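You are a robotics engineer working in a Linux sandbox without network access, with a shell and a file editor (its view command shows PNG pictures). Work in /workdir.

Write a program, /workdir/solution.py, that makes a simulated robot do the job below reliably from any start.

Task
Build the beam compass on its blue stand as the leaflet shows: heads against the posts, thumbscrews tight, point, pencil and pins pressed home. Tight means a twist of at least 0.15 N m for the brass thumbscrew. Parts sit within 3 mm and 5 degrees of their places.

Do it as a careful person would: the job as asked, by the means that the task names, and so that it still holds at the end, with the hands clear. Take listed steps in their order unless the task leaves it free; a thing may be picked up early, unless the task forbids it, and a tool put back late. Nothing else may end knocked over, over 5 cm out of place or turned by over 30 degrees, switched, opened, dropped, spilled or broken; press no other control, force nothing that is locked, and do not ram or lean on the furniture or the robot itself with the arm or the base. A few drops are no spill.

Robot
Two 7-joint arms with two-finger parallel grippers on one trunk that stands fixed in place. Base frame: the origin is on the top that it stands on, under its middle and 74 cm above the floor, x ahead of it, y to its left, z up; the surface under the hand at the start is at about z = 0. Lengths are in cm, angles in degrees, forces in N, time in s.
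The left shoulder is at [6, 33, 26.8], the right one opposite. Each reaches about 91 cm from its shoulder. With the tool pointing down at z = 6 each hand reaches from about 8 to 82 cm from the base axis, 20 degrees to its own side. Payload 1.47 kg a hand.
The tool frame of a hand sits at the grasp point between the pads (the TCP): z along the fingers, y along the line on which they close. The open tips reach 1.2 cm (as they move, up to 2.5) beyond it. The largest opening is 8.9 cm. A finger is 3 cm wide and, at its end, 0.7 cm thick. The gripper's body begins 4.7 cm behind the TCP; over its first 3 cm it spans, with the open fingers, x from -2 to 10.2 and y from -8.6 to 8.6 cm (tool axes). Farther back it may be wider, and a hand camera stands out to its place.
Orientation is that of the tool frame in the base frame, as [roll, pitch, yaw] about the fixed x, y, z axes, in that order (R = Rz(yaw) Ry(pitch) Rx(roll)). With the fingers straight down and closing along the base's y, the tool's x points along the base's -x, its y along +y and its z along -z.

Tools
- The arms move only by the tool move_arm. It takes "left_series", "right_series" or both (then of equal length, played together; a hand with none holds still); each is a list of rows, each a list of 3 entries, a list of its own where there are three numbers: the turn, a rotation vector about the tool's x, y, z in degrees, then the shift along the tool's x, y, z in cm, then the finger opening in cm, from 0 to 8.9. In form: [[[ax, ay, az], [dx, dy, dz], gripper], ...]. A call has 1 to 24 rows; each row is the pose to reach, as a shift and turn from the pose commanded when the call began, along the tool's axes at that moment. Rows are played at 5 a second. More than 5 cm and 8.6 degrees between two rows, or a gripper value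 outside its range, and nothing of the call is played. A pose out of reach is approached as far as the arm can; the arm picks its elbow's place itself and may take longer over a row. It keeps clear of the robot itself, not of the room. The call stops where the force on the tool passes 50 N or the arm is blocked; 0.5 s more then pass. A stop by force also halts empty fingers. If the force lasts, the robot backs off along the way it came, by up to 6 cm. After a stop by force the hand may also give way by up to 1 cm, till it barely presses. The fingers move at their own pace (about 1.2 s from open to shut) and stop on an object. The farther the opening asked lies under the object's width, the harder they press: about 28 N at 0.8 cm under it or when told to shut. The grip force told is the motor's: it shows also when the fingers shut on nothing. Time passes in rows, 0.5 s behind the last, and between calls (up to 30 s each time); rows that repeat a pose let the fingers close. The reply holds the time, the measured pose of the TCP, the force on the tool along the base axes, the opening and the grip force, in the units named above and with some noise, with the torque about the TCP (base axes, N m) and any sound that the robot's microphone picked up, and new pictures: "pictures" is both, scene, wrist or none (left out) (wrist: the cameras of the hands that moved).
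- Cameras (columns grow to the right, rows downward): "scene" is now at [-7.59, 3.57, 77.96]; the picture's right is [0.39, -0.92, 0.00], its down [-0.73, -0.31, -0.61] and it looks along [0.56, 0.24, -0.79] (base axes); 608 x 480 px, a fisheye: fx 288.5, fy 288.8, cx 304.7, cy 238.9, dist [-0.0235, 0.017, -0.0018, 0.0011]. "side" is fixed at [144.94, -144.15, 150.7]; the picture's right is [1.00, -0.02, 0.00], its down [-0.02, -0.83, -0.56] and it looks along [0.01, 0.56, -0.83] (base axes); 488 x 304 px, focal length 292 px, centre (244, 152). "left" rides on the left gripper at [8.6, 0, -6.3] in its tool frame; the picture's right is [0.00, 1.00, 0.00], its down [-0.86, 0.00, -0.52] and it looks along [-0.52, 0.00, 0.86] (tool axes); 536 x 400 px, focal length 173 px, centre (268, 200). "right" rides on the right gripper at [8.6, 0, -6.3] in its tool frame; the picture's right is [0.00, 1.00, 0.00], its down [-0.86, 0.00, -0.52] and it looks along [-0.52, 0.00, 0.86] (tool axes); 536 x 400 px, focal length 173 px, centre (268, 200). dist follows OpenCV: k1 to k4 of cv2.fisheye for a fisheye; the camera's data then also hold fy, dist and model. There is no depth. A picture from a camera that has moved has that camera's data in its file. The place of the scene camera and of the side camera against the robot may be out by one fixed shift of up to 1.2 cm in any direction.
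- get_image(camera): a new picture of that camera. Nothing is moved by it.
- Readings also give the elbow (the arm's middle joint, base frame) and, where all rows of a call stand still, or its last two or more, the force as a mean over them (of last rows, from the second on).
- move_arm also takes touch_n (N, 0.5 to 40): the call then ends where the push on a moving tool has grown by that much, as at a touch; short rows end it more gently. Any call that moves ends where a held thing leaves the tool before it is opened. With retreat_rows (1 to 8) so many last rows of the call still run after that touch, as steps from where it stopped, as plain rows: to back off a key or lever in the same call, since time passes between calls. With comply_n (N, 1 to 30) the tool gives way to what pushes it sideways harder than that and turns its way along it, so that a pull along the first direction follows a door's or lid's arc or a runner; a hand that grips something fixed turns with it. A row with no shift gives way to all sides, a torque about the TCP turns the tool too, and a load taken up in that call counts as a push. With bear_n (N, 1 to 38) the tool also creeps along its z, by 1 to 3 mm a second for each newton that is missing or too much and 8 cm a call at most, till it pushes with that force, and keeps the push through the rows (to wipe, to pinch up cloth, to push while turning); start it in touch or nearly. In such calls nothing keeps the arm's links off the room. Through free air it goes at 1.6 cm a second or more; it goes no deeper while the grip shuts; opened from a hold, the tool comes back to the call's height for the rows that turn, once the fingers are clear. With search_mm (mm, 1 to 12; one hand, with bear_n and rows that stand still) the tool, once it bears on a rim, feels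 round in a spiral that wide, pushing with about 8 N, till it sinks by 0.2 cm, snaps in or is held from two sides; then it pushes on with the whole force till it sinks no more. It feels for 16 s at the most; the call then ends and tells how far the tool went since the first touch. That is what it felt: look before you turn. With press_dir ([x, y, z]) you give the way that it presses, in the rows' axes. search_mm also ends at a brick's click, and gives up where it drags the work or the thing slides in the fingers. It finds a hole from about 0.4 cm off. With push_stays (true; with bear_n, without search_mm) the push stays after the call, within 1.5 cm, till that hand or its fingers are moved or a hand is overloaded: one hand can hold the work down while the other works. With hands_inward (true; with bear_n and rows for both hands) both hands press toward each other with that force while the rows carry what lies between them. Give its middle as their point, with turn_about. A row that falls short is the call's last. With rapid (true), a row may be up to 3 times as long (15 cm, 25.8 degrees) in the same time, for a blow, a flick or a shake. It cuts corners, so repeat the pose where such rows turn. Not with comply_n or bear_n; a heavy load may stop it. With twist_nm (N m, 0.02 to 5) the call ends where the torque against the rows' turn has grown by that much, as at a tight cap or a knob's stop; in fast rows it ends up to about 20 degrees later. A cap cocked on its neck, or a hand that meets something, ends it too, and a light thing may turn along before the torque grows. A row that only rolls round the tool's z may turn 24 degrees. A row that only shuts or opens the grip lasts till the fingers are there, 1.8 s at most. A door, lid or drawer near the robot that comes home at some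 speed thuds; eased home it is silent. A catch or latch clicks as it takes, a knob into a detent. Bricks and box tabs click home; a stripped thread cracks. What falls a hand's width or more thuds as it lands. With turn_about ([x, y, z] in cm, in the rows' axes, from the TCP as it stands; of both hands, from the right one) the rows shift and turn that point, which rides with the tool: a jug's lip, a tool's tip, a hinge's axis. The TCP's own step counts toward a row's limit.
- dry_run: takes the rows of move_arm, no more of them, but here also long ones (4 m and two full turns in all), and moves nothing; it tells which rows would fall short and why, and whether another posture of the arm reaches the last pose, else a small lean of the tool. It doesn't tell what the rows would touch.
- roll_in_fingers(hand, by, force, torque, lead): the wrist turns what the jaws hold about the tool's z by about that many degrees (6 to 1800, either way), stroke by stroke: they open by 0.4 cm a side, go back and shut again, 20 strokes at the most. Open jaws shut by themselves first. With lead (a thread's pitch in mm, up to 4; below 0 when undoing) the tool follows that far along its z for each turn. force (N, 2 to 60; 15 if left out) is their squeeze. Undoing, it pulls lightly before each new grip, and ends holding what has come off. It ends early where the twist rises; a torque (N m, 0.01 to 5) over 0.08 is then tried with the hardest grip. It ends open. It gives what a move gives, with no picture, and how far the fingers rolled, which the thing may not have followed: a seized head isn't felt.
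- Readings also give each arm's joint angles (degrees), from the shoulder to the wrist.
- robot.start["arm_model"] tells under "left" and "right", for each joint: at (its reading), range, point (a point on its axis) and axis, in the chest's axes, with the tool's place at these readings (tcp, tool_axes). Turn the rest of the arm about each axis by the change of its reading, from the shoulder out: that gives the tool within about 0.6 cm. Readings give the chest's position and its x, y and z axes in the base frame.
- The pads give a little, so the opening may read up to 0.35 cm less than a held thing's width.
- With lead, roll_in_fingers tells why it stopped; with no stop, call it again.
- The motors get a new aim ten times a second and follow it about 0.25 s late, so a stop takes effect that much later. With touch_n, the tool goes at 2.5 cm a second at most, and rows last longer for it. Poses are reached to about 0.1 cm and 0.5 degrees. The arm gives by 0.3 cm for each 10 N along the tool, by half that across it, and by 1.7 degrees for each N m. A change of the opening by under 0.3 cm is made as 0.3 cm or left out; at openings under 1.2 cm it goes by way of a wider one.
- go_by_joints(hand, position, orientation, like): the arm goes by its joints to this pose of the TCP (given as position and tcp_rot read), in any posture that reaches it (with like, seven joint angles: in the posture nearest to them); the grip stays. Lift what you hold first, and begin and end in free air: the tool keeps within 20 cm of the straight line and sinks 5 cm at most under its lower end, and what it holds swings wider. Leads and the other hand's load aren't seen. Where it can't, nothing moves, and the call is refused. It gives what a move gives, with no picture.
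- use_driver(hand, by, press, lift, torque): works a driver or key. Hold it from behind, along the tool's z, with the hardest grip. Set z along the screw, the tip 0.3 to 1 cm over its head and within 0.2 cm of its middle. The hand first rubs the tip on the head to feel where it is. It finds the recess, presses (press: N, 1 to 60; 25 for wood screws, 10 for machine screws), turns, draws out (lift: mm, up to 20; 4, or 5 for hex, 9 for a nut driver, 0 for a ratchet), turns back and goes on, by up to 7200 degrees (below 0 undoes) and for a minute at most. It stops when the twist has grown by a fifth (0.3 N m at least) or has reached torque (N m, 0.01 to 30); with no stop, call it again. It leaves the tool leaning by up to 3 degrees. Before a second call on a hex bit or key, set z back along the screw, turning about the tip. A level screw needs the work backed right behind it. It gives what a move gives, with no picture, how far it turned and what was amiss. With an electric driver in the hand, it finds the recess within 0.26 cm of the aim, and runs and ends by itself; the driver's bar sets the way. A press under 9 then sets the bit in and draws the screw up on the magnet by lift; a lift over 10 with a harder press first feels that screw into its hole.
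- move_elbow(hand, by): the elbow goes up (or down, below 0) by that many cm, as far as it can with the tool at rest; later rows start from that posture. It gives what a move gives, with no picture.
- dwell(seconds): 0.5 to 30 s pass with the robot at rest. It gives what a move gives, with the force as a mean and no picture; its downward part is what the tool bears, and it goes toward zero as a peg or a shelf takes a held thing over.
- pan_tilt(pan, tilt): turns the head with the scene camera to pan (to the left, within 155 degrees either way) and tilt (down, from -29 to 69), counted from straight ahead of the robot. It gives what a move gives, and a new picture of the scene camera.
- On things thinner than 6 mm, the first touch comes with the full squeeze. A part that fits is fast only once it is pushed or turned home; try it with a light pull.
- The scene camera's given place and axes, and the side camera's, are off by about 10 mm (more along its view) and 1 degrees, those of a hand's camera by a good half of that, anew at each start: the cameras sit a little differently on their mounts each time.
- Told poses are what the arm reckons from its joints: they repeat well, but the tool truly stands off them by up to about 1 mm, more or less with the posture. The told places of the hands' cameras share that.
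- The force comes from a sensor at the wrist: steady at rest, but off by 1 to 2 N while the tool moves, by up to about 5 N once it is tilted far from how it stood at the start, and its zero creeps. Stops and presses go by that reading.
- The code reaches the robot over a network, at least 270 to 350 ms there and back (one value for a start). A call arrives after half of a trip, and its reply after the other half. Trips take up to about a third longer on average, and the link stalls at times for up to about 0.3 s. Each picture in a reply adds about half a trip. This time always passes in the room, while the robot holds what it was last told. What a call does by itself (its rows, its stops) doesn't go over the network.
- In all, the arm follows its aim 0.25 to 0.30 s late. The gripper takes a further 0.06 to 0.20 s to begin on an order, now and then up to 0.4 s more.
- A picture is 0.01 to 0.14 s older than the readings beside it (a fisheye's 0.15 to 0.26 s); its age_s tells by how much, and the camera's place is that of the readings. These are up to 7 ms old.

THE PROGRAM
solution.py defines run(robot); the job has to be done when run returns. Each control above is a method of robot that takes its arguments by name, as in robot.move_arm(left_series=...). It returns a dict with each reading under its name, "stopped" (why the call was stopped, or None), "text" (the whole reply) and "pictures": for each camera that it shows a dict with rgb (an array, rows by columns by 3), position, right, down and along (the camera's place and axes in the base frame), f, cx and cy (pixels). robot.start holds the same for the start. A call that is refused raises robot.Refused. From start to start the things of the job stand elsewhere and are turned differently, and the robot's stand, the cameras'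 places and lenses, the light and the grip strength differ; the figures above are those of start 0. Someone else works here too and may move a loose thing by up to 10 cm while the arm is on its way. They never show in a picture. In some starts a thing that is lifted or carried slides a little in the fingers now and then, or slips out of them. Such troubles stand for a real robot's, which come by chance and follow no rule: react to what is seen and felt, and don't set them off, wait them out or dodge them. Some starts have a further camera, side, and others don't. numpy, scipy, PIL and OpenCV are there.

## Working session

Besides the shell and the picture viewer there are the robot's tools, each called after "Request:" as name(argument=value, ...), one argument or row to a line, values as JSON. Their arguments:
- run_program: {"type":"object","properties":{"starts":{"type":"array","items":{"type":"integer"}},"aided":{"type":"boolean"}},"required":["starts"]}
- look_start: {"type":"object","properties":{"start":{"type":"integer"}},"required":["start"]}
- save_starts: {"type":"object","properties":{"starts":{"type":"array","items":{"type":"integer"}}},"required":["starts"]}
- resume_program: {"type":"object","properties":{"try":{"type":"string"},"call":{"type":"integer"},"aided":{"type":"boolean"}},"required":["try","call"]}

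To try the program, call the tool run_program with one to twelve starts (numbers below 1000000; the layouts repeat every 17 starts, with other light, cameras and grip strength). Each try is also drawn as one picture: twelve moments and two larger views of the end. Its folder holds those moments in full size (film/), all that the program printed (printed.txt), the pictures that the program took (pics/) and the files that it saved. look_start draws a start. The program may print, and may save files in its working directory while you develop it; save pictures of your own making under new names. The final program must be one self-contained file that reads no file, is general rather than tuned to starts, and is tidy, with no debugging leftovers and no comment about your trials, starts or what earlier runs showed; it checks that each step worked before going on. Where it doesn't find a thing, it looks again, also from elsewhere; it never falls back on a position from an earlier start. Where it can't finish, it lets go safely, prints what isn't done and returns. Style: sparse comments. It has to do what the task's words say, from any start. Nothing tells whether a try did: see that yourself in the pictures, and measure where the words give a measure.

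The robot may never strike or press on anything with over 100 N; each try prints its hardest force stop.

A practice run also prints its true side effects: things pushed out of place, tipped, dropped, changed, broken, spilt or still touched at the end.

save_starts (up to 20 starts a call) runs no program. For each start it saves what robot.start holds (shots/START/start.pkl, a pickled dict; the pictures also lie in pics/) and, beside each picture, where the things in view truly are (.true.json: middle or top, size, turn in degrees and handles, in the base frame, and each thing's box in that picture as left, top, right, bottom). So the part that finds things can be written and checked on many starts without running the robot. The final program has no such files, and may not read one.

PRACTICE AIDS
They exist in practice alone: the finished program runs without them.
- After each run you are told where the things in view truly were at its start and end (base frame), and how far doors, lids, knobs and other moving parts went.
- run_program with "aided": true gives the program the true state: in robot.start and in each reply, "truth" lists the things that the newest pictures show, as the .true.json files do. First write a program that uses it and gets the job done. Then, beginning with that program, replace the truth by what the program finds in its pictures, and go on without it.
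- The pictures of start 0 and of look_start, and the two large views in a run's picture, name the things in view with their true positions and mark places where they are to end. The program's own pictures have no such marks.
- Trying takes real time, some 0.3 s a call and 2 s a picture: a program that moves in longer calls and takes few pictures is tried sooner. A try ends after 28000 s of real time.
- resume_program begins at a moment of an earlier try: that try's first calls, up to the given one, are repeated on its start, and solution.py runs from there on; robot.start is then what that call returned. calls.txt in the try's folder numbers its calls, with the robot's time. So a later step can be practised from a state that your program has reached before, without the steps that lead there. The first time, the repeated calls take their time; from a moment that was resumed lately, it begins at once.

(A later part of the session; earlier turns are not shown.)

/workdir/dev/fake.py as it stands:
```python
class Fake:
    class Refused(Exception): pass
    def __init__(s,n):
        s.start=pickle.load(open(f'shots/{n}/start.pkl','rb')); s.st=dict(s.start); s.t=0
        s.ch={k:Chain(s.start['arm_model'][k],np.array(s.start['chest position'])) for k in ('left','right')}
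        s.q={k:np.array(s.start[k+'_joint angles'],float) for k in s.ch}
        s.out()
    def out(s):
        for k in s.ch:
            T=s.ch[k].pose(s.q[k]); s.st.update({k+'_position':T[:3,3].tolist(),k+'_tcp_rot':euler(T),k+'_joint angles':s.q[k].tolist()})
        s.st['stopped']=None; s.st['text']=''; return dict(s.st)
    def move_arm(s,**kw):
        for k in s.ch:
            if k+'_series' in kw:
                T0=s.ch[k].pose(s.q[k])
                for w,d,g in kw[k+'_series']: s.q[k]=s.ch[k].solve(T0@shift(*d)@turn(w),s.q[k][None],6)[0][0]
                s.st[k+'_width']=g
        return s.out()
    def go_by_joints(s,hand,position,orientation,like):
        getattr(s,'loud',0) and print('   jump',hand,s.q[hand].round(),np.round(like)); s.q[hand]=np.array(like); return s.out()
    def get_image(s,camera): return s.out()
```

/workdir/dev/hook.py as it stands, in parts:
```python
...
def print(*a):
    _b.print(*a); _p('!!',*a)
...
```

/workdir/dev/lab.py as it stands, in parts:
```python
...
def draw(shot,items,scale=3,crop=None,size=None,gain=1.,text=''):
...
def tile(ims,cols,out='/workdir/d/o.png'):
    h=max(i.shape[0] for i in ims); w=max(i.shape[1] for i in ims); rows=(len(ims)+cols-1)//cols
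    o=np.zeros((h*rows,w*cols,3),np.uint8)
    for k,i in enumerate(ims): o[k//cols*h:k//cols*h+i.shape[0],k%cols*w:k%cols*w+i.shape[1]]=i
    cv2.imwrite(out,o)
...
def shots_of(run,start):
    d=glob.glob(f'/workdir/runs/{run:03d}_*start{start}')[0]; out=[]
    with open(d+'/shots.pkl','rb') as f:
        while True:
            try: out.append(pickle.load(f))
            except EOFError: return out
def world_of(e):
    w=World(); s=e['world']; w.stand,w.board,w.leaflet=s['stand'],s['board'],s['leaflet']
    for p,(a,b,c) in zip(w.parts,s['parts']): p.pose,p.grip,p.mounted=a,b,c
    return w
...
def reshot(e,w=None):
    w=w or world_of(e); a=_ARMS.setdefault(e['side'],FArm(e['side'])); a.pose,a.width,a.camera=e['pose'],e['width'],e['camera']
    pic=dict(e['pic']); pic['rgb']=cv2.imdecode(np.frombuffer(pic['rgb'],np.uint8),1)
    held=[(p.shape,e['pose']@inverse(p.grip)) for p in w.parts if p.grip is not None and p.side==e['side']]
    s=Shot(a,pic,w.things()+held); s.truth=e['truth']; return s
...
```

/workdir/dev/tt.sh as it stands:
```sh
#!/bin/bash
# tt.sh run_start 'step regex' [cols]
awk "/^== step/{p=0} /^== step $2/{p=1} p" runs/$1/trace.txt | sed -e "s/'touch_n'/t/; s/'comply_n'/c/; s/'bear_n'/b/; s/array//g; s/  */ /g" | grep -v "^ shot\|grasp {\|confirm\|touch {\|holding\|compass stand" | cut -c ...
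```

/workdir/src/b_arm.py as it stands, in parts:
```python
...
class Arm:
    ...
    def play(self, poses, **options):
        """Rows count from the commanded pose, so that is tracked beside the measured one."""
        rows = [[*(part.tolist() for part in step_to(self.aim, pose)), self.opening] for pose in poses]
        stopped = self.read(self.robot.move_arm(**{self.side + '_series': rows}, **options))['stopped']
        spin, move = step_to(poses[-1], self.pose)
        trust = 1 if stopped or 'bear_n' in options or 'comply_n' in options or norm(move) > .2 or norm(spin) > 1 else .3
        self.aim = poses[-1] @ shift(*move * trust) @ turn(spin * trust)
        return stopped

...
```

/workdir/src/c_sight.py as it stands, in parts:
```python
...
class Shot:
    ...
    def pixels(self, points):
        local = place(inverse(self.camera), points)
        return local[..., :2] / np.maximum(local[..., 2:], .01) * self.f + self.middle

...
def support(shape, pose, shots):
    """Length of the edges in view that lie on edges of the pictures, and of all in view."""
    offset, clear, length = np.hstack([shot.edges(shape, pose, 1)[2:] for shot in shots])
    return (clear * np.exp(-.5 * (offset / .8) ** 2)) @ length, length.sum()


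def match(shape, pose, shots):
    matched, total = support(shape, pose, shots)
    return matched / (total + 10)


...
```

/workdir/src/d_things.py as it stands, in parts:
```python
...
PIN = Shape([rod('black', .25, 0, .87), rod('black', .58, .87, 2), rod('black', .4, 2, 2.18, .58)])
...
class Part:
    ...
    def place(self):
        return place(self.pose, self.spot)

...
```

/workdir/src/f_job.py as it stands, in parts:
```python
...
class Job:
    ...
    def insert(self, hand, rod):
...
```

View /workdir/d/o.png

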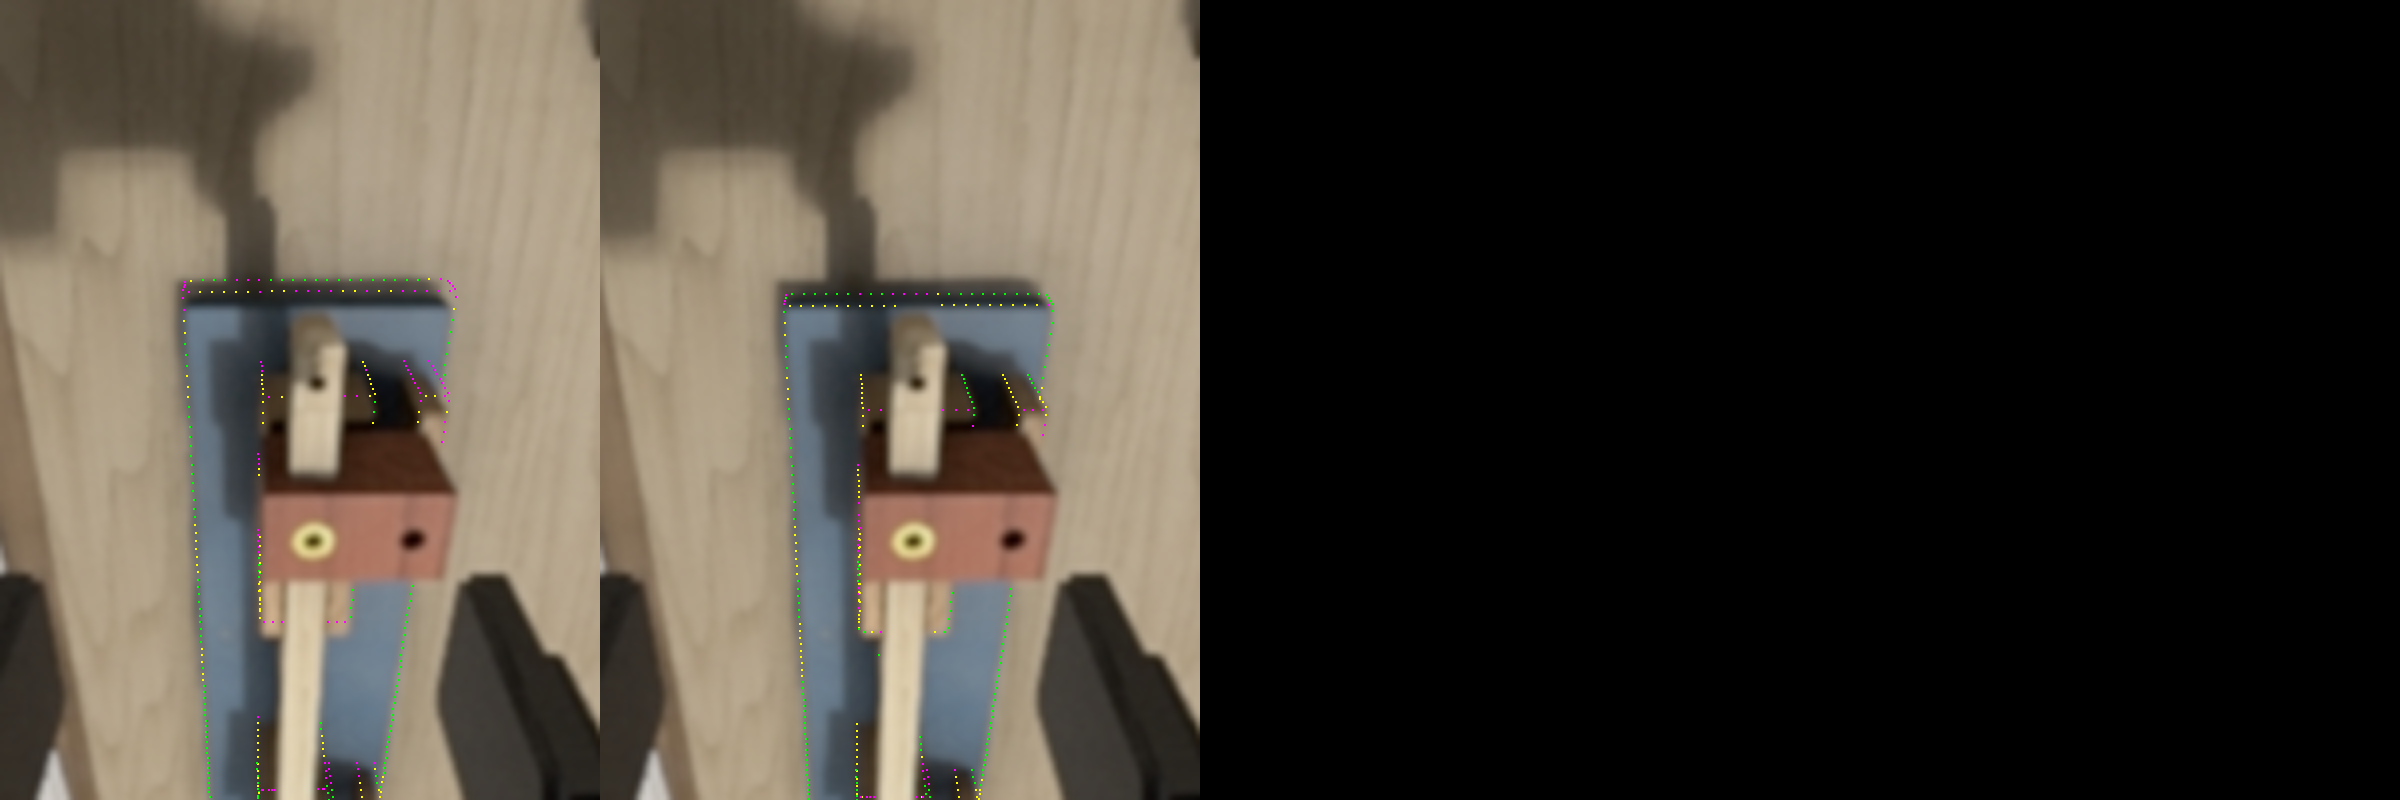

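```bash
cd /workdir && cat > dev/t_a.py <<'E'
import sys; sys.path.insert(0,'dev')
from lab import *
E=shots_of(50,7); ims=[]
for k in (96,97):
    e=E[k]; w=world_of(e); s=reshot(e,w); p=w.parts[7].pose
    print(match(PIN,p,[s]),support(PIN,p,[s]),s.arm.board)
    c=s.pixels(place(p,PIN.centre))
    ims+=[draw(s,[(PIN,p)],7,c,(70,70),1.5),draw(s,[],7,c,(70,70),1.5)]
    x,y=c.astype(int); print([np.round([t[y+dy,x+dx] for t in s.tint],2) for dx,dy in ((0,0),(0,-5),(12,0),(-12,0),(0,-25))])
tile(ims,4)
E
python3 dev/t_a.py; grep -h "confirm.*stop pin" runs/050_*/trace.txt | sed 's/.*m=\([0-9.]*\) \(\[[^]]*\]\).*/\1 \2/' | tr '\n' ';'; echo; grep -h "check_grip" runs/050_*/trace.txt | grep -v shot | sed 's/.*\] \([a-z ]*\) \[.*m=\([0-9.]*\) .*/\1 \2/' | sort | awk '{n=$0; sub(/ [0-9.]*$/,"",n); a[n]=a[n]" "$NF} END{for(k in a) print k,a[k]}'
```

```text
0.35634208556874364 (np.float64(35.806163068136776), np.float64(90.48255459634514)) [ 0.17 -0.28  5.16]
[array([-0.11,  0.21, -1.38], dtype=float32), array([-0.07,  0.14, -1.62], dtype=float32), array([ 0.02, -0.02, -1.34], dtype=float32), array([ 0.03, -0.02, -1.01], dtype=float32), array([-0.01,  0.01, -0.05], dtype=float32)]
0.16179684790098672 (np.float64(23.916376847624715), np.float64(137.81732251212082)) [ 0.17 -0.29  5.23]
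[array([-0.08,  0.16, -2.61], dtype=float32), array([ 0.04, -0.02, -2.72], dtype=float32), array([ 0.03, -0.08, -1.87], dtype=float32), array([ 0.06, -0.09, -2.32], dtype=float32), array([ 0.06, -0.07, -2.52], dtype=float32)]
0.59 [86];0.48 [86, 87];0.56 [97];0.53 [97, 98];0.56 [103];0.54 [103, 104];0.56 [109];0.52 [109, 110];0.57 [115];0.53 [115, 116];0.54 [121];0.53 [121, 122];0.55 [127];0.52 [127, 128];0.55 [133];0.51 [133, 134];0.48 [142];0.35 [142, 143];0.52 [146];0.41 [146, 147];0.53 [157];0.48 [157, 158];0.49 [161];0.40 [161, 162];0.49 [167];0.41 [167, 168];0.50 [173];0.40 [173, 174];0.48 [179];0.39 [179, 180];0.49 [185];0.38 [185, 186];0.52 [191];0.39 [191, 192];0.52 [197];0.38 [197, 198];0.61 [116];0.51 [116, 117];0.63 [122];0.52 [122, 123];0.65 [128];0.50 [128, 129];0.61 [134];0.51 [134, 135];0.63 [140];0.52 [140, 141];0.63 [146];0.51 [146, 147];0.63 [152];0.52 [152, 153];0.58 [104];0.44 [104, 105];0.60 [115];0.44 [115, 116];0.59 [107];0.47 [107, 108];0.58 [116];0.46 [116, 117];0.58 [122];0.46 [122, 123];0.53 [126];0.36 [126, 127];0.63 [137];0.43 [137, 138];0.37 [96];0.26 [96, 97];0.37 [102];0.26 [102, 103];0.38 [108];0.28 [108, 109];0.35 [114];0.25 [114, 115];0.40 [120];0.27 [120, 121];0.39 [126];0.27 [126, 127];0.34 [132];0.25 [132, 133];0.45 [108];0.36 [108, 109];
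pencil  0.39 0.40 0.40 0.44 0.44 0.44 0.44 0.45 0.45 0.46 0.46 0.46 0.47 0.51
stop pin  0.25 0.32 0.32 0.33 0.35 0.35 0.36 0.37 0.37 0.37 0.38 0.41 0.45 0.46
dark  0.59 0.62 0.63 0.63 0.66 0.67 0.67 0.67 0.67 0.68 0.68 0.69 0.72 0.73 0.73 0.75 0.78 0.79
thumbscrew  0.30 0.33 0.45 0.46 0.46 0.47 0.49 0.49 0.49 0.49 0.50 0.51 0.51 0.52 0.52 0.53 0.54 0.55 0.55 0.55 0.56 0.57 0.57 0.57 0.58 0.58 0.59 0.60 0.61 0.61
red  0.54 0.59 0.62 0.67 0.68 0.70 0.71 0.71 0.71 0.72 0.73 0.73 0.75 0.75 0.76 0.76 0.76 0.79
beam  0.62 0.63 0.68 0.69 0.70 0.81 0.83 0.84 0.86
steel  0.13 0.14 0.17 0.17 0.17 0.17 0.18 0.18 0.20 0.20 0.21 0.22 0.23 0.23
```

View /workdir/d/o.png

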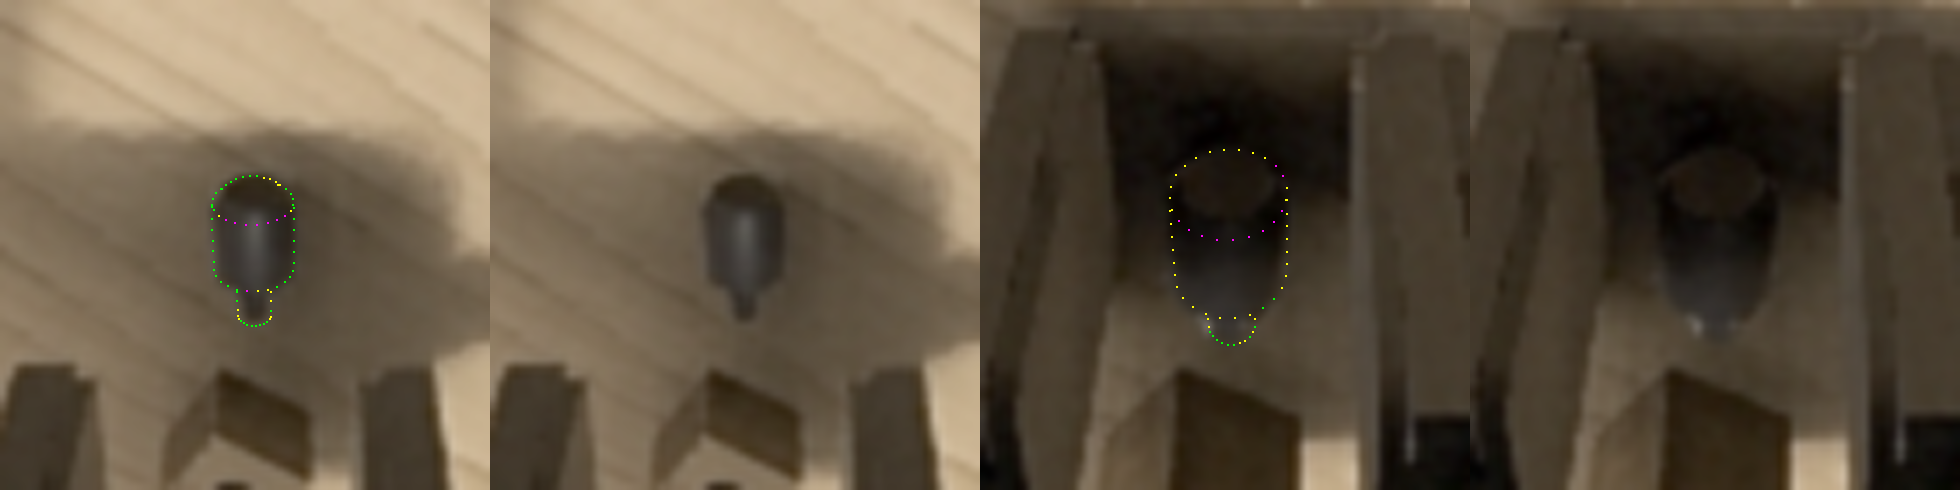

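```bash
cd /workdir && dev/tt.sh 050_start13 'slide_head the red' 210 | head -30; echo; dev/tt.sh 050_start13 'tighten the right' 210 | head -24; echo;  dev/tt.sh 050_start9 'slide_head the dark' 170
```

```text
== step slide_head the red head t=253 cpu 37 real 462
 sight 0.50 0.41 0.32 red [ 38.56 15.88 0.81 -0.13 -1.1 143.38] m=0.50 [32] err [-0.06 -0. -0.09] tilt 0
 sight 0.67 0.67 red [ 38.64 15.9 0.87 -0.26 0.03 145.27] m=0.67 [33, 34] err [ 0. 0.02 -0.03] tilt 0
 plan fetch the red head 0.8s cost 12 ('pick', ([37.12, 15.92, 3.62]), ([179.8 , -0.04, 55.27]), 'put z', ([ 0., 0., -1.]), 'x', ([-0., -1., -0.]), 'grip', ([1.25, 0.85, 2.71]))
 HEARD thud
!! the red head: the left arm was stopped: stopped (left hand): the held thing left the tool; the commanded pose is now the measured one
 sight 0.53 red [39.16 14.65 2.24 88.72 3.85 6.44] m=0.53 [37, 38] err [ 0.01 -0.19 -0.09] tilt 90
 sight 0.45 0.06 thumbscrew [ 41.14 27.85 1.22 66.24 -51.29 87.83] m=0.45 [37, 38] err [-0.06 -0.01 0.1 ] tilt 73
 sight 0.37 0.12 0.07 pencil [48.48 17.95 0.98 -0.39 1.44 0.98] m=0.37 [37, 38] err [-0.02 -0.03 0.05] tilt 1
 sight 0.56 0.32 0.30 0.18 stop pin [ 45.21 29.22 1.49 96.65 -46.6 96.47] m=0.56 [37, 38] err [-0.01 -0.04 -0.01] tilt 90
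 sight 0.50 0.49 0.31 red [39.19 14.82 2.31 89.96 4.72 5.04] m=0.50 [39, 40] err [ 0.02 -0.03 -0.08] tilt 90
 sight 0.53 0.49 0.44 red [39.08 14.7 2.28 89.43 4.59 6.85] m=0.53 [41] err [-0.05 -0.13 -0.07] tilt 90
 sight 0.48 0.47 red [39.24 14.78 2.4 90.02 3.95 5.69] m=0.48 [42, 43] err [ 0.08 -0.07 0.02] tilt 90
 sight 0.48 0.22 red [39.18 14.85 2.24 89.3 3.21 6.41] m=0.48 [44, 45] err [ 0.01 -0.01 -0.1 ] tilt 90
 sight nothing the red head
 sight 0.43 0.36 0.17 red [37.47 13.15 6.27 -6.67 87.64 2.13] m=0.43 [47] err [-1.29 0.07 2.69] tilt 90
 sight 0.18 0.08 red [39.19 14.89 2.25 92.16 3.4 5.98] m=0.46 [48, 49] err [ 0.02 0.03 -0.18] tilt 90
 sight 0.28 0.25 0.21 0.13 red [ 42.76 13.93 6.09 132.06 -120.22 -2.32] m=0.32 [50] err [ 2.21 -0.51 1.89] tilt 90
 sight 0.61 0.59 0.28 red [39.28 14.66 2.36 89.82 4.89 2.45] m=0.61 [51] err [ 0.07 -0.23 -0.07] tilt 90
 sight 0.48 0.48 0.32 red [39.19 14.76 2.46 90.06 5.66 4.62] m=0.48 [52, 53] err [ 0.04 -0.09 0.04] tilt 90
 sight 0.50 0.50 red [39.2 14.82 2.34 89.62 5.11 5.26] m=0.50 [54, 55] err [ 0.05 -0.02 -0.05] tilt 90
 sight 0.61 0.54 0.33 red [39.1 14.7 2.38 90.05 4.93 6.39] m=0.61 [56] err [-0.03 -0.12 0. ] tilt 90
 sight 0.49 0.49 0.31 red [39.19 14.79 2.33 89.9 4.39 5.34] m=0.49 [57, 58] err [ 0.03 -0.06 -0.06] tilt 90
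 sight 0.50 0.50 0.45 red [39.21 14.83 2.34 89.82 3.98 5.76] m=0.50 [59, 60] err [ 0.04 -0.03 -0.03] tilt 90
 sight 0.32 0.28 0.23 red [ 41.92 13.7 4.58 -35.39 -173.96 -0.53] m=0.32 [61] err [0.09 1.02 0.44] tilt 90
 sight 0.45 0.31 0.07 red [39.9 14.13 2.94 86.83 -1.16 5.54] m=0.45 [62] err [ 0.63 -0.8 0.73] tilt 90
 sight 0.56 0.56 red [39.21 14.82 2.34 90.97 4.16 5.33] m=0.56 [63, 64] err [ 0.05 -0.04 -0.07] tilt 90
 plan fetch the red head 0.4s cost 1000 None
 plan rearrange the red head 7.3s cost 1000 None
 plan rearrange the red head 15.4s cost 27 ('pick', ([40.61, 13.37, 3.74]), ([179.17, 13.98, 95.82]), 'put z', ([ 0.18, 0.18, -0.97]), 'x', ([-0.68, -0.68, -0.26]), 'grip', ([1.25, 1.28, 1.56]))

== step tighten the right thumbscrew t=720 cpu 138 real 1371
 sight 0.53 0.53 0.06 thumbscrew [ 31.91 -46.69 1.13 -87.41 -28.84 -119.35] m=0.53 [84, 85] err [0.03 0.01 0.06] tilt 73
 plan fetch the right thumbscrew 1.7s cost 50 ('pick', ([ 35.01, -44.39, 4.03]), ([179.99, -17.56, 36.52]), 'put z', ([-0.86, 0.51, 0.01]), 'x', ([0.01, 0. , 1. ]), 'grip', ([1.59, 0. , 4.55]))
 REFUSED right [ 95.2 40.1 -123.7 159.4 60.9 58.9 -112.3] [ 129.74 -80.33 -106.45 95.99 3.82 105.44 -107.44] it found no way there; nothing moved
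!! the right thumbscrew: it found no way there; nothing moved
 r lay {t: 3} off [-0.02 0.02 -0. ] at [ 35.03 -44.34 5.26] F [-0.1 0.4 -0.1] w 2.31 
 r lay {t: 3} off [ 0. -0.05 0.49] at [ 35.06 -44.41 3.98] F [-0.1 -0.1 0.6] w 2.31 TOUCH 
 sight 0.57 0.11 thumbscrew [ 31.91 -46.75 1.21 -88.24 -29.66 -118.08] m=0.57 [88, 89] err [-0.08 -0.03 0.11] tilt 74
 sight 0.72 0.43 0.40 0.33 steel [ 48.57 -27.98 0.88 -0.1 -0.48 -0.8 ] m=0.36 [88, 89] err [-0.06 0.03 -0.04] tilt 1
 sight 0.63 0.25 0.24 0.22 stop pin [ 43.17 -36.24 1.56 11.96 -89.66 11.92] m=0.63 [88, 89] err [-0.08 -0.03 0.05] tilt 90
 sight 0.57 0.56 0.06 thumbscrew [ 31.94 -46.76 1.11 -87.75 -29.06 -118.7 ] m=0.57 [90, 91] err [-0.05 -0.06 0.03] tilt 74
 plan fetch the right thumbscrew 2.7s cost 60 ('pick', ([ 35.05, -44.44, 4. ]), ([-179.84, -17.1 , 36.8 ]), 'put z', ([-0.86, 0.51, 0.01]), 'x', ([0.01, 0. , 1. ]), 'grip', ([1.59, 0. , 4.55]))
 r go {} off [-0.05 0.01 0.08] at [ 34.99 -44.36 11.03] F [-0.6 0.1 0.4] w 0.0 stopped in row 4 (right hand): the held thing left the tool; the commanded pose is now the measured one 
!! the right thumbscrew: the right hand was stopped: stopped in row 4 (right hand): the held thing left the tool; the commanded pose is now the measured one
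 sight 0.53 0.11 thumbscrew [ 26.87 -50.4 0.38 -60.26 -55.19 -80.3 ] m=0.53 [94, 95] err [-0.06 0.11 0.17] tilt 73
 sight 0.69 0.42 0.37 0.32 steel [ 48.6 -28.01 0.93 0.23 -0.35 -0.67] m=0.34 [94, 95] err [-0.02 -0.02 0. ] tilt 1
 sight 0.64 0.24 0.22 0.17 stop pin [ 43.21 -36.18 1.76 12.72 -89.27 12.71] m=0.64 [94, 95] err [-0.04 0.02 0.26] tilt 90
 sight 0.50 0.50 0.07 thumbscrew [ 26.94 -50.53 0.27 -59.34 -54.45 -81.01] m=0.50 [96, 97] err [ 0.01 -0.03 0.1 ] tilt 73
 plan fetch the right thumbscrew 1.8s cost 84 ('pick', ([ 27.22, -47.26, 3.46]), ([179.81, -17.39, 84.9 ]), 'put z', ([-0.86, 0.51, 0.01]), 'x', ([0.01, 0. , 1. ]), 'grip', ([2.09, 0. , 4.1 ]))
 check_grip d=[ 0.01 -0.03 -0.04] thumbscrew [ 43.28 -14.62 13.97 -0.44 -0.26 -30.78] m=0.57 [101] err [-0.02 -0. -0.03] tilt 1
 locate d=[-0.07 0. 0. ] dark [ 39.02 -15.65 5.84 -0.22 0.11 -0.65] m=0.73 [100, 101, 102] err [ 0.08 -0.06 0.04] tilt 0
 gap -0.00 true 0.05
 check_grip d=[ 0.01 0.01 -0.03] thumbscrew [ 39.11 -15.64 10.99 -0.22 -0.33 -30.69] m=0.59 [102] err [ 0.01 -0.03 -0.11] tilt 1
 r insert {t: 2.5} off [ 0.02 -0.03 0.1 ] at [ 40.87 -16.71 12.92] F [-0.4 -0.5 1.1] w 2.35 

== step slide_head the dark head t=87 cpu 27 real 234
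 sight 0.61 0.61 0.20 0.12 dark [ 41.15 -19.55 1.3 -1.56 2.27 -155.54] m=0.61 [22, 23] err [-0.04 -0.11 0.42] tilt 0
 plan fetch the dark head 0.8s cost 10 ('pick', ([ 39.73, -19.36, 3.72]), ([179.25, 1.83, -65.57]), 'put z', ([ 0., -0., -1.]), 'x', ([ 0., 1., -0.]), 'grip', ([ 1.25, -0
 check_grip d=[ 0. -0.04 0. ] dark [ 41.81 -13.87 9.8 -0.42 0.06 0.42] m=0.69 [27] err [-0.04 -0.04 0. ] tilt 0
 locate d=[ 0.03 -0.02 -0.03] beam [38.96 4.92 6.8 0.1 0.01 0.11] m=0.61 [26, 27, 28] err [-0.04 -0.08 0.1 ] tilt 0
 check_grip d=[-0. -0.01 -0.01] dark [ 38.99 -13.69 5.93 -0.31 0.13 0.11] m=0.67 [28] err [ 0.04 -0.07 0.13] tilt 0
 r feed {t: 4, c: 1.5} off [-0. -1.89 -0.01] at [ 40.22 -13.26 8.64] F [-1. 0.7 0.7] w 5.29 TOUCH 
 r feed {b: 4} off [0.01 1.13 0.02] at [ 40.23 -12.13 8.66] F [-1.3 -2.8 3.2] w 5.29 
 r feed {t: 4, c: 1.5} off [-0.03 -0.76 0.11] at [ 40.22 -12.11 8.67] F [-0.3 -0.2 0.1] w 5.29 TOUCH 
 r feed {b: 4} off [-0.03 0.02 0. ] at [ 40.19 -12.09 8.67] F [ 0. -3.6 1.2] w 5.29 
 r feed {t: 4, c: 1.5} off [ 0. -0.75 0.04] at [ 40.19 -12.08 8.67] F [-0.1 -0.4 0.1] w 5.29 TOUCH 
 r feed {t: 4, c: 1.5} off [ 0.02 -3.6 0. ] at [ 40.19 -12.08 8.67] F [-0.3 -0.6 0.1] w 5.29 TOUCH 
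 r feed {b: 4} off [0. 0.71 0. ] at [ 40.19 -11.37 8.67] F [-1.5 -6.5 2.4] w 5.29 
 r feed {t: 4, c: 1.5} off [ 0. -3.55 0.08] at [ 40.2 -11.29 8.68] F [-0.3 0.2 -0.1] w 5.29 TOUCH 
 r feed {b: 4} off [-0.01 0.17 0. ] at [ 40.19 -11.12 8.68] F [-0.5 -3.4 1.4] w 5.29 
 r feed {t: 4, c: 1.5} off [ 0.01 -3.6 0.04] at [ 40.19 -11.1 8.68] F [0. 0.1 0.1] w 5.29 TOUCH 
 r feed {b: 4} off [ 0.03 0.33 -0.01] at [ 40.22 -10.77 8.67] F [-0.7 -4.1 2.2] w 5.29 
 r feed {t: 4, c: 1.5} off [-0.02 -2.95 0.08] at [ 40.19 -10.12 8.68] F [ 0.4 -0.7 0.1] w 5.29 TOUCH 
 r feed {b: 4} off [0.03 0.99 0.03] at [40.22 -9.13 8.71] F [ 0.1 -0.2 -0.1] w 5.29 
 r feed {t: 4, c: 1.5} off [ 0.02 -0.56 -0.02] at [40.22 -6.31 8.69] F [-0.1 -0.6 0.2] w 5.29 TOUCH 
 locate d=[ 0.01 -0.35 -0.03] dark [38.92 -5.38 5.78 -0.68 0.85 -0.34] m=0.74 [29, 30] err [-0.01 0.04 -0.14] tilt 1
 gap 0.40 true -0.05
 r feed {t: 4, c: 1.5} off [ 0.03 -1.09 0.03] at [40.3 -5.97 10.16] F [-0.3 -0.2 0.2] w 5.29 TOUCH 
 r feed {b: 4} off [0.02 0.03 0.02] at [40.32 -5.94 10.18] F [-0.8 -2.8 0.9] w 5.29 
 r feed {t: 4, c: 1.5} off [ 0. -1.11 0.04] at [40.33 -5.92 10.19] F [-0.5 -1.1 0.5] w 5.29 TOUCH 
 r feed {b: 4} off [-0.01 0.03 -0.06] at [40.32 -5.89 10.13] F [-0.7 -2.7 1.4] w 5.29 
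 r feed {t: 4, c: 1.5} off [-0.01 -1.1 0.04] at [40.32 -5.89 10.13] F [-0.3 -0.6 0.4] w 5.29 TOUCH 
 r feed {b: 4} off [-0.01 0.02 -0.02] at [40.31 -5.87 10.11] F [-0.5 -4. 0.6] w 5.29 
 locate d=[-0.08 0. 0.05] dark [38.93 -5.33 5.79 -0.92 0.98 0.13] m=0.73 [33, 34] err [ 0.01 0.1 -0.13] tilt 1
 gap 0.38 true 0.05
 r feed {t: 4, c: 1.5} off [ 0.04 -1.05 0.06] at [40.3 -5.92 10.2 ] F [-0.2 -0.5 0.4] w 5.29 TOUCH 
 r feed {b: 4} off [0.02 0.02 0.02] at [40.32 -5.9 10.22] F [-0.1 -3.3 0.8] w 5.29 
 r feed {t: 4, c: 1.5} off [ 0. -1.08 0.02] at [40.32 -5.89 10.22] F [ 0. -1.4 0.4] w 5.29 TOUCH 
 r feed {b: 4} off [ 0.03 0.03 -0.02] at [40.35 -5.86 10.2 ] F [-0.6 -3.6 1.4] w 5.29 
 r feed {t: 4, c: 1.5} off [-0. -1.08 0.04] at [40.35 -5.85 10.2 ] F [-0.7 -0.9 0.4] w 5.29 TOUCH 
 r feed {b: 4} off [-0.03 0.01 -0. ] at [40.32 -5.84 10.2 ] F [-0.5 -2.8 0.5] w 5.29 
 locate d=[-0.03 -0.03 -0.02] dark [38.93 -5.26 5.8 -0.64 1.36 0.34] m=0.74 [37, 38] err [ 0.02 0.07 -0.13] tilt 1
 gap 0.40 true -0.05
 r feed {t: 4, c: 1.5} off [ 0.02 -1.06 -0.01] at [40.31 -5.85 10.09] F [-0.3 -0.6 0.2] w 5.29 TOUCH 
 r feed {b: 4} off [0. 0.03 0. ] at [40.31 -5.82 10.09] F [-0.9 -2.8 0.7] w 5.29 
 r feed {t: 4, c: 1.5} off [-0. -1.1 0. ] at [40.32 -5.81 10.07] F [-0.4 -1. 0.4] w 5.29 TOUCH 
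 r feed {b: 4} off [0.01 0.02 0.01] at [40.33 -5.79 10.08] F [-1.4 -4.1 1.7] w 5.29 
 r feed {t: 4, c: 1.5} off [-0.02 -1.1 0.05] at [40.33 -5.78 10.08] F [-0.4 -0.3 0.2] w 5.29 TOUCH 
 r feed {b: 4} off [-0.03 0.02 0.02] at [40.3 -5.76 10.1 ] F [-0.9 -4.2 1.7] w 5.29 
 locate d=[-0.05 -0. 0.03] dark [38.98 -5.19 5.78 -0.85 0.84 0.1 ] m=0.74 [41, 42] err [ 0.05 0.14 -0.14] tilt 1
 gap 0.38 true 0.05
 r feed {t: 4, c: 1.5} off [ 0.01 -1.07 0.03] at [40.26 -5.81 10.17] F [-0.4 -0.3 0.1] w 5.32 TOUCH 
 r feed {b: 4} off [0.07 0.04 0. ] at [40.33 -5.77 10.17] F [-0.9 -2.8 0.8] w 5.32 
 r feed {t: 4, c: 1.5} off [-0.01 -1.1 0.01] at [40.33 -5.77 10.16] F [-0.2 -0.8 0.2] w 5.32 TOUCH 
 r feed {b: 4} off [0.01 0.03 0.01] at [40.34 -5.74 10.17] F [-0.6 -3.4 1.5] w 5.32 
 r feed {t: 4, c: 1.5} off [-0. -1.08 0.05] at [40.34 -5.73 10.18] F [-0.4 -1. 0.3] w 5.32 TOUCH 
 r feed {b: 4} off [-0.02 0.02 0.01] at [40.32 -5.71 10.19] F [-0.9 -4.4 1.7] w 5.32 
!! the dark head: the dark head does not reach its post
 sight 0.53 0.21 0.16 0.13 thumbscrew [ 39.88 -31.8 1.02 -30.38 -69.65 -40.15] m=0.53 [45, 46] err [ 0.1 -0.12 -0.1 ] tilt 73
 sight 0.63 0.34 0.34 0.33 steel [ 48.59 -17.88 0.93 0.28 -0.18 -0.18] m=0.31 [45, 46] err [-0.03 0. 0. ] tilt 1
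 sight 0.58 0.36 0.33 0.28 stop pin [ 46.19 -33.91 1.43 119.51 -15.24 119.53] m=0.58 [45, 46] err [ 0.15 -0.09 -0.07] tilt 90
 locate d=[0.05 0. 0.01] dark [38.96 -5.3 5.95 -0.23 0.67 -0.02] m=0.66 [47, 48] err [-0.07 -0.09 0.03] tilt 1
 gap 0.00 true -0.05
```

```bash
cd /workdir && grep -h "gap" runs/050_*/trace.txt | awk '{printf "%s/%s ", $2,$4}'; echo; grep -h "CLOSE" runs/050_*/trace.txt; for n in 4 5 7 9 11 13 16; do echo "-- $n"; grep "press {\|felt.*press" runs/050_start$n/trace.txt | sed -e "s/'touch_n'/t/; s/'comply_n'/c/; s/  */ /g" | cut -c1-120; done
```

```text
0.01/0.05 -0.06/-0.05 0.13/0.05 0.02/0.05 0.04/0.05 0.05/0.05 0.08/0.05 0.03/-0.05 0.07/0.05 -0.00/0.05 0.02/0.05 0.05/-0.05 0.28/-0.05 0.28/-0.05 -0.02/0.05 3.78/3.85 -0.05/0.05 0.01/0.05 0.06/0.15 0.04/0.05 -0.00/0.05 3.10/3.25 -0.11/0.05 -0.00/0.05 0.09/0.15 0.05/0.05 0.07/0.05 -0.01/0.05 0.04/0.05 0.02/0.15 -0.02/0.05 -0.00/0.05 0.06/0.05 0.23/0.05 0.29/0.05 0.01/0.05 0.04/0.05 0.16/0.05 -0.01/-0.05 0.02/0.05 0.12/0.15 0.05/-0.05 0.04/-0.05 0.05/0.15 -0.03/0.05 0.00/0.15 0.06/0.05 0.00/0.05 -0.03/0.05 0.02/0.05 -0.08/-0.05 0.08/0.05 0.06/0.05 0.06/0.05 0.30/0.05 0.02/0.05 -0.03/-0.05 0.05/0.05 0.02/0.05 -0.00/0.05 0.01/-0.05 0.02/-0.05 -0.01/-0.05 -0.02/0.05 3.14/3.15 -0.04/-0.05 0.10/0.05 0.05/0.05 0.02/0.05 0.04/0.05 0.12/0.05 0.07/0.05 0.08/0.05 -0.02/0.05 0.03/0.15 0.11/-0.05 0.02/0.05 0.03/-0.05 -0.01/-0.05 -0.08/0.05 0.02/0.05 0.06/0.05 0.07/0.05 0.09/0.05 0.04/0.05 0.02/-0.05 0.09/0.15 0.07/0.15 0.05/0.15 0.08/0.05 -0.02/0.05 0.24/0.05 -0.04/0.05 -0.01/-0.05 0.40/-0.05 0.38/0.05 0.40/-0.05 0.38/0.05 0.00/-0.05 -0.07/0.05 0.05/0.05 0.01/-0.05 0.02/0.05 -0.01/0.05 0.05/0.05 0.04/-0.05 0.03/0.05 -0.03/0.05 -0.02/0.05 0.05/0.05 0.02/0.05 0.03/0.05 
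      CLOSE 1.5 l [ 121.    51.1 -131.3  157.3   55.9   72.1 -108.3] recover>move
      CLOSE -0.3 l [ 118.2  -57.3 -147.    90.5    6.8  103.9 -147.1] tighten>insert>fetch>pick>reach
      CLOSE -0.3 l [ 118.2  -57.3 -147.    90.5    6.8  103.9 -147. ] tighten>insert>fetch>pick>grasp>grip
-- 4
 felt 0.19 press
 r press {t: 14, c: 1} off [0.15 0.07 1.97] at [41.98 -5.4 13.88] F [-1.2 -0.6 2.3] w 0.0 TOUCH 
 r press {t: 22, c: 1} off [ 0.01 -0.08 1.86] at [41.99 -5.48 13.77] F [-2.1 -1.1 3.6] w 0.0 TOUCH snap
 felt 0.22 press
 l press {t: 14, c: 1} off [ 0.17 -0.07 1.88] at [42.15 15.32 13.73] F [-0.3 0.1 1.3] w 0.0 TOUCH snap
 felt 0.44 press
 r press {t: 14, c: 1} off [0.18 0.17 2.25] at [39.2 -9.61 12.7 ] F [-0.2 -0.4 0.5] w 0.0 TOUCH 
 r press {t: 22, c: 1} off [0.11 0.04 2.15] at [39.31 -9.57 12.6 ] F [-0.7 -0.4 1.8] w 0.0 TOUCH 
 r press {t: 30, c: 1} off [0.14 0.13 1.72] at [39.45 -9.44 12.17] F [-1.2 -0.7 3. ] w 0.0 TOUCH snap
 felt 0.45 press
 l press {t: 14, c: 1} off [ 0.19 -0.09 2.24] at [39.26 19.69 12.71] F [0.2 0. 1.7] w 0.0 TOUCH 
 l press {t: 22, c: 1} off [ 0.1 -0.12 2.15] at [39.36 19.57 12.62] F [0.7 0. 1.1] w 0.0 TOUCH 
 l press {t: 30, c: 1} off [ 0.28 -0.12 2.06] at [39.64 19.45 12.53] F [0.3 0.3 2.8] w 0.0 TOUCH 
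 l press {t: 36, c: 1} off [ 0.2 -0.13 1.51] at [39.84 19.32 11.98] F [ 2.7 0.6 34.7] w 0.0 snap
-- 5
 felt 0.18 press
 r press {t: 14, c: 1} off [0.11 0.07 1.98] at [42.01 -5.43 13.85] F [-1.2 -1. 1.8] w 0.0 TOUCH 
 r press {t: 22, c: 1} off [ 0.01 -0.06 1.85] at [42.02 -5.49 13.72] F [-1.3 -1. 1.8] w 0.0 TOUCH snap
 felt 0.25 press
 l press {t: 14, c: 1} off [ 0.12 -0.02 1.94] at [42.13 15.4 13.79] F [ 0.2 -0.2 0.4] w 0.0 TOUCH snap
 felt 0.43 press
 r press {t: 14, c: 1} off [0.13 0.08 2.25] at [39.09 -9.67 12.74] F [ 0.5 -1.6 1.4] w 0.0 TOUCH 
 r press {t: 22, c: 1} off [-0.02 0.02 1.67] at [39.07 -9.65 12.16] F [-0.3 -1.5 1.8] w 0.0 TOUCH snap
 felt 0.37 press
 l press {t: 14, c: 1} off [ 0.11 -0.1 2.13] at [39.2 19.68 12.63] F [-0.1 0.7 2.3] w 0.0 TOUCH 
 l press {t: 22, c: 1} off [0.07 0.03 1.75] at [39.27 19.71 12.25] F [0.3 1. 1.9] w 0.0 TOUCH snap
-- 7
 felt 0.21 press
 r press {t: 14, c: 1} off [0.14 0.04 2. ] at [ 42.04 -10.51 13.86] F [-1.1 -0.2 2.1] w 0.0 TOUCH 
 r press {t: 22, c: 1} off [ 0.14 -0. 1.9 ] at [ 42.18 -10.51 13.76] F [ 0.2 0.5 -0.2] w 0.0 TOUCH snap
 felt 0.21 press
 l press {t: 14, c: 1} off [ 0.13 -0.07 2. ] at [42.02 10.34 13.85] F [-0.7 0.2 1.3] w 0.0 TOUCH 
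 l press {t: 22, c: 1} off [ 0.11 -0.03 1.86] at [42.13 10.31 13.71] F [-1.9 0.6 3.4] w 0.0 TOUCH snap
-- 9
 felt 0.17 press
 r press {t: 14, c: 1} off [0.12 0.08 1.95] at [41.9 -5.24 13.86] F [-1.7 -0.5 3.4] w 0.0 TOUCH 
 r press {t: 22, c: 1} off [ 0.06 -0.04 1.82] at [41.96 -5.28 13.73] F [-2.3 -0.1 3.7] w 0.0 TOUCH snap
 felt 0.21 press
 l press {t: 14, c: 1} off [0.08 0. 1.87] at [41.88 15.59 13.76] F [-0.3 0.8 3. ] w 0.0 TOUCH snap
 felt 0.35 press
 r press {t: 14, c: 1} off [0.18 0.02 2.14] at [39.22 -9.51 12.71] F [-0.8 -0.9 2.2] w 0.0 TOUCH 
 r press {t: 22, c: 1} off [0.08 0.13 2.02] at [39.3 -9.38 12.59] F [-1.4 -0.6 2.4] w 0.0 TOUCH 
 r press {t: 30, c: 1} off [0.06 0.05 1.59] at [39.36 -9.33 12.16] F [-1.4 -1. 3.5] w 0.0 TOUCH snap
-- 11
 felt 0.18 press
 r press {t: 14, c: 1} off [0.13 0.05 1.88] at [ 42.14 -15.46 13.78] F [0.2 0.8 0.8] w 0.0 TOUCH snap
 felt 0.21 press
 l press {t: 14, c: 1} off [0.08 0. 1.88] at [42.07 5.3 13.75] F [-1.1 0.7 2.4] w 0.0 TOUCH snap
 felt 0.40 press
 r press {t: 14, c: 1} off [0.18 0.1 2.2 ] at [ 39.4 -19.77 12.7 ] F [-0.6 -0.1 2.2] w 0.0 TOUCH 
 r press {t: 22, c: 1} off [0.11 0.14 2.07] at [ 39.51 -19.63 12.57] F [-0.5 0.7 1.4] w 0.0 TOUCH 
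 r press {t: 30, c: 1} off [0.26 0.07 1.63] at [ 39.77 -19.56 12.13] F [-0.6 -0.2 3.8] w 0.0 TOUCH snap
-- 13
 felt 0.18 press
 r press {t: 14, c: 1} off [0.2 0.06 1.99] at [ 42.1 -15.45 13.88] F [-0.2 -1. 2.7] w 0.0 TOUCH 
 r press {t: 22, c: 1} off [ 0.13 -0.04 1.95] at [ 42.23 -15.49 13.84] F [ 0.2 -1.3 3.9] w 0.0 TOUCH 
 r press {t: 30, c: 1} off [0.13 0.01 1.84] at [ 42.36 -15.48 13.73] F [-0.5 -1.2 4. ] w 0.0 TOUCH snap
 felt 0.26 press
 l press {t: 14, c: 1} off [0.12 0. 2.04] at [42.15 5.33 13.88] F [-1.3 0.4 2.1] w 0.0 TOUCH 
 l press {t: 22, c: 1} off [0.16 0.02 1.9 ] at [42.31 5.35 13.74] F [-1.7 0.2 3.2] w 0.0 TOUCH snap
 felt 0.54 press
 r press {t: 14, c: 1} off [0.12 0.08 2.31] at [ 39.29 -19.77 12.73] F [-0.6 -0.7 2.7] w 0.0 TOUCH 
 r press {t: 22, c: 1} off [0.1 0.11 2.22] at [ 39.39 -19.66 12.64] F [-0.5 -0.7 3. ] w 0.0 TOUCH 
 r press {t: 30, c: 1} off [0.19 0.03 1.73] at [ 39.58 -19.63 12.15] F [-0.3 -1.5 4. ] w 0.0 TOUCH snap
-- 16
 felt 0.16 press
 r press {t: 14, c: 1} off [0.13 0.04 1.97] at [ 42.13 -15.58 13.87] F [-1.2 -0.3 3.9] w 0.0 TOUCH 
 r press {t: 22, c: 1} off [-0.04 -0.05 1.84] at [ 42.09 -15.63 13.74] F [-0.9 0. 3.2] w 0.0 TOUCH snap
 felt 0.25 press
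 l press {t: 14, c: 1} off [ 0.04 -0.01 1.9 ] at [42.18 5.28 13.73] F [-1.6 -0.1 3.2] w 0.0 TOUCH snap
```

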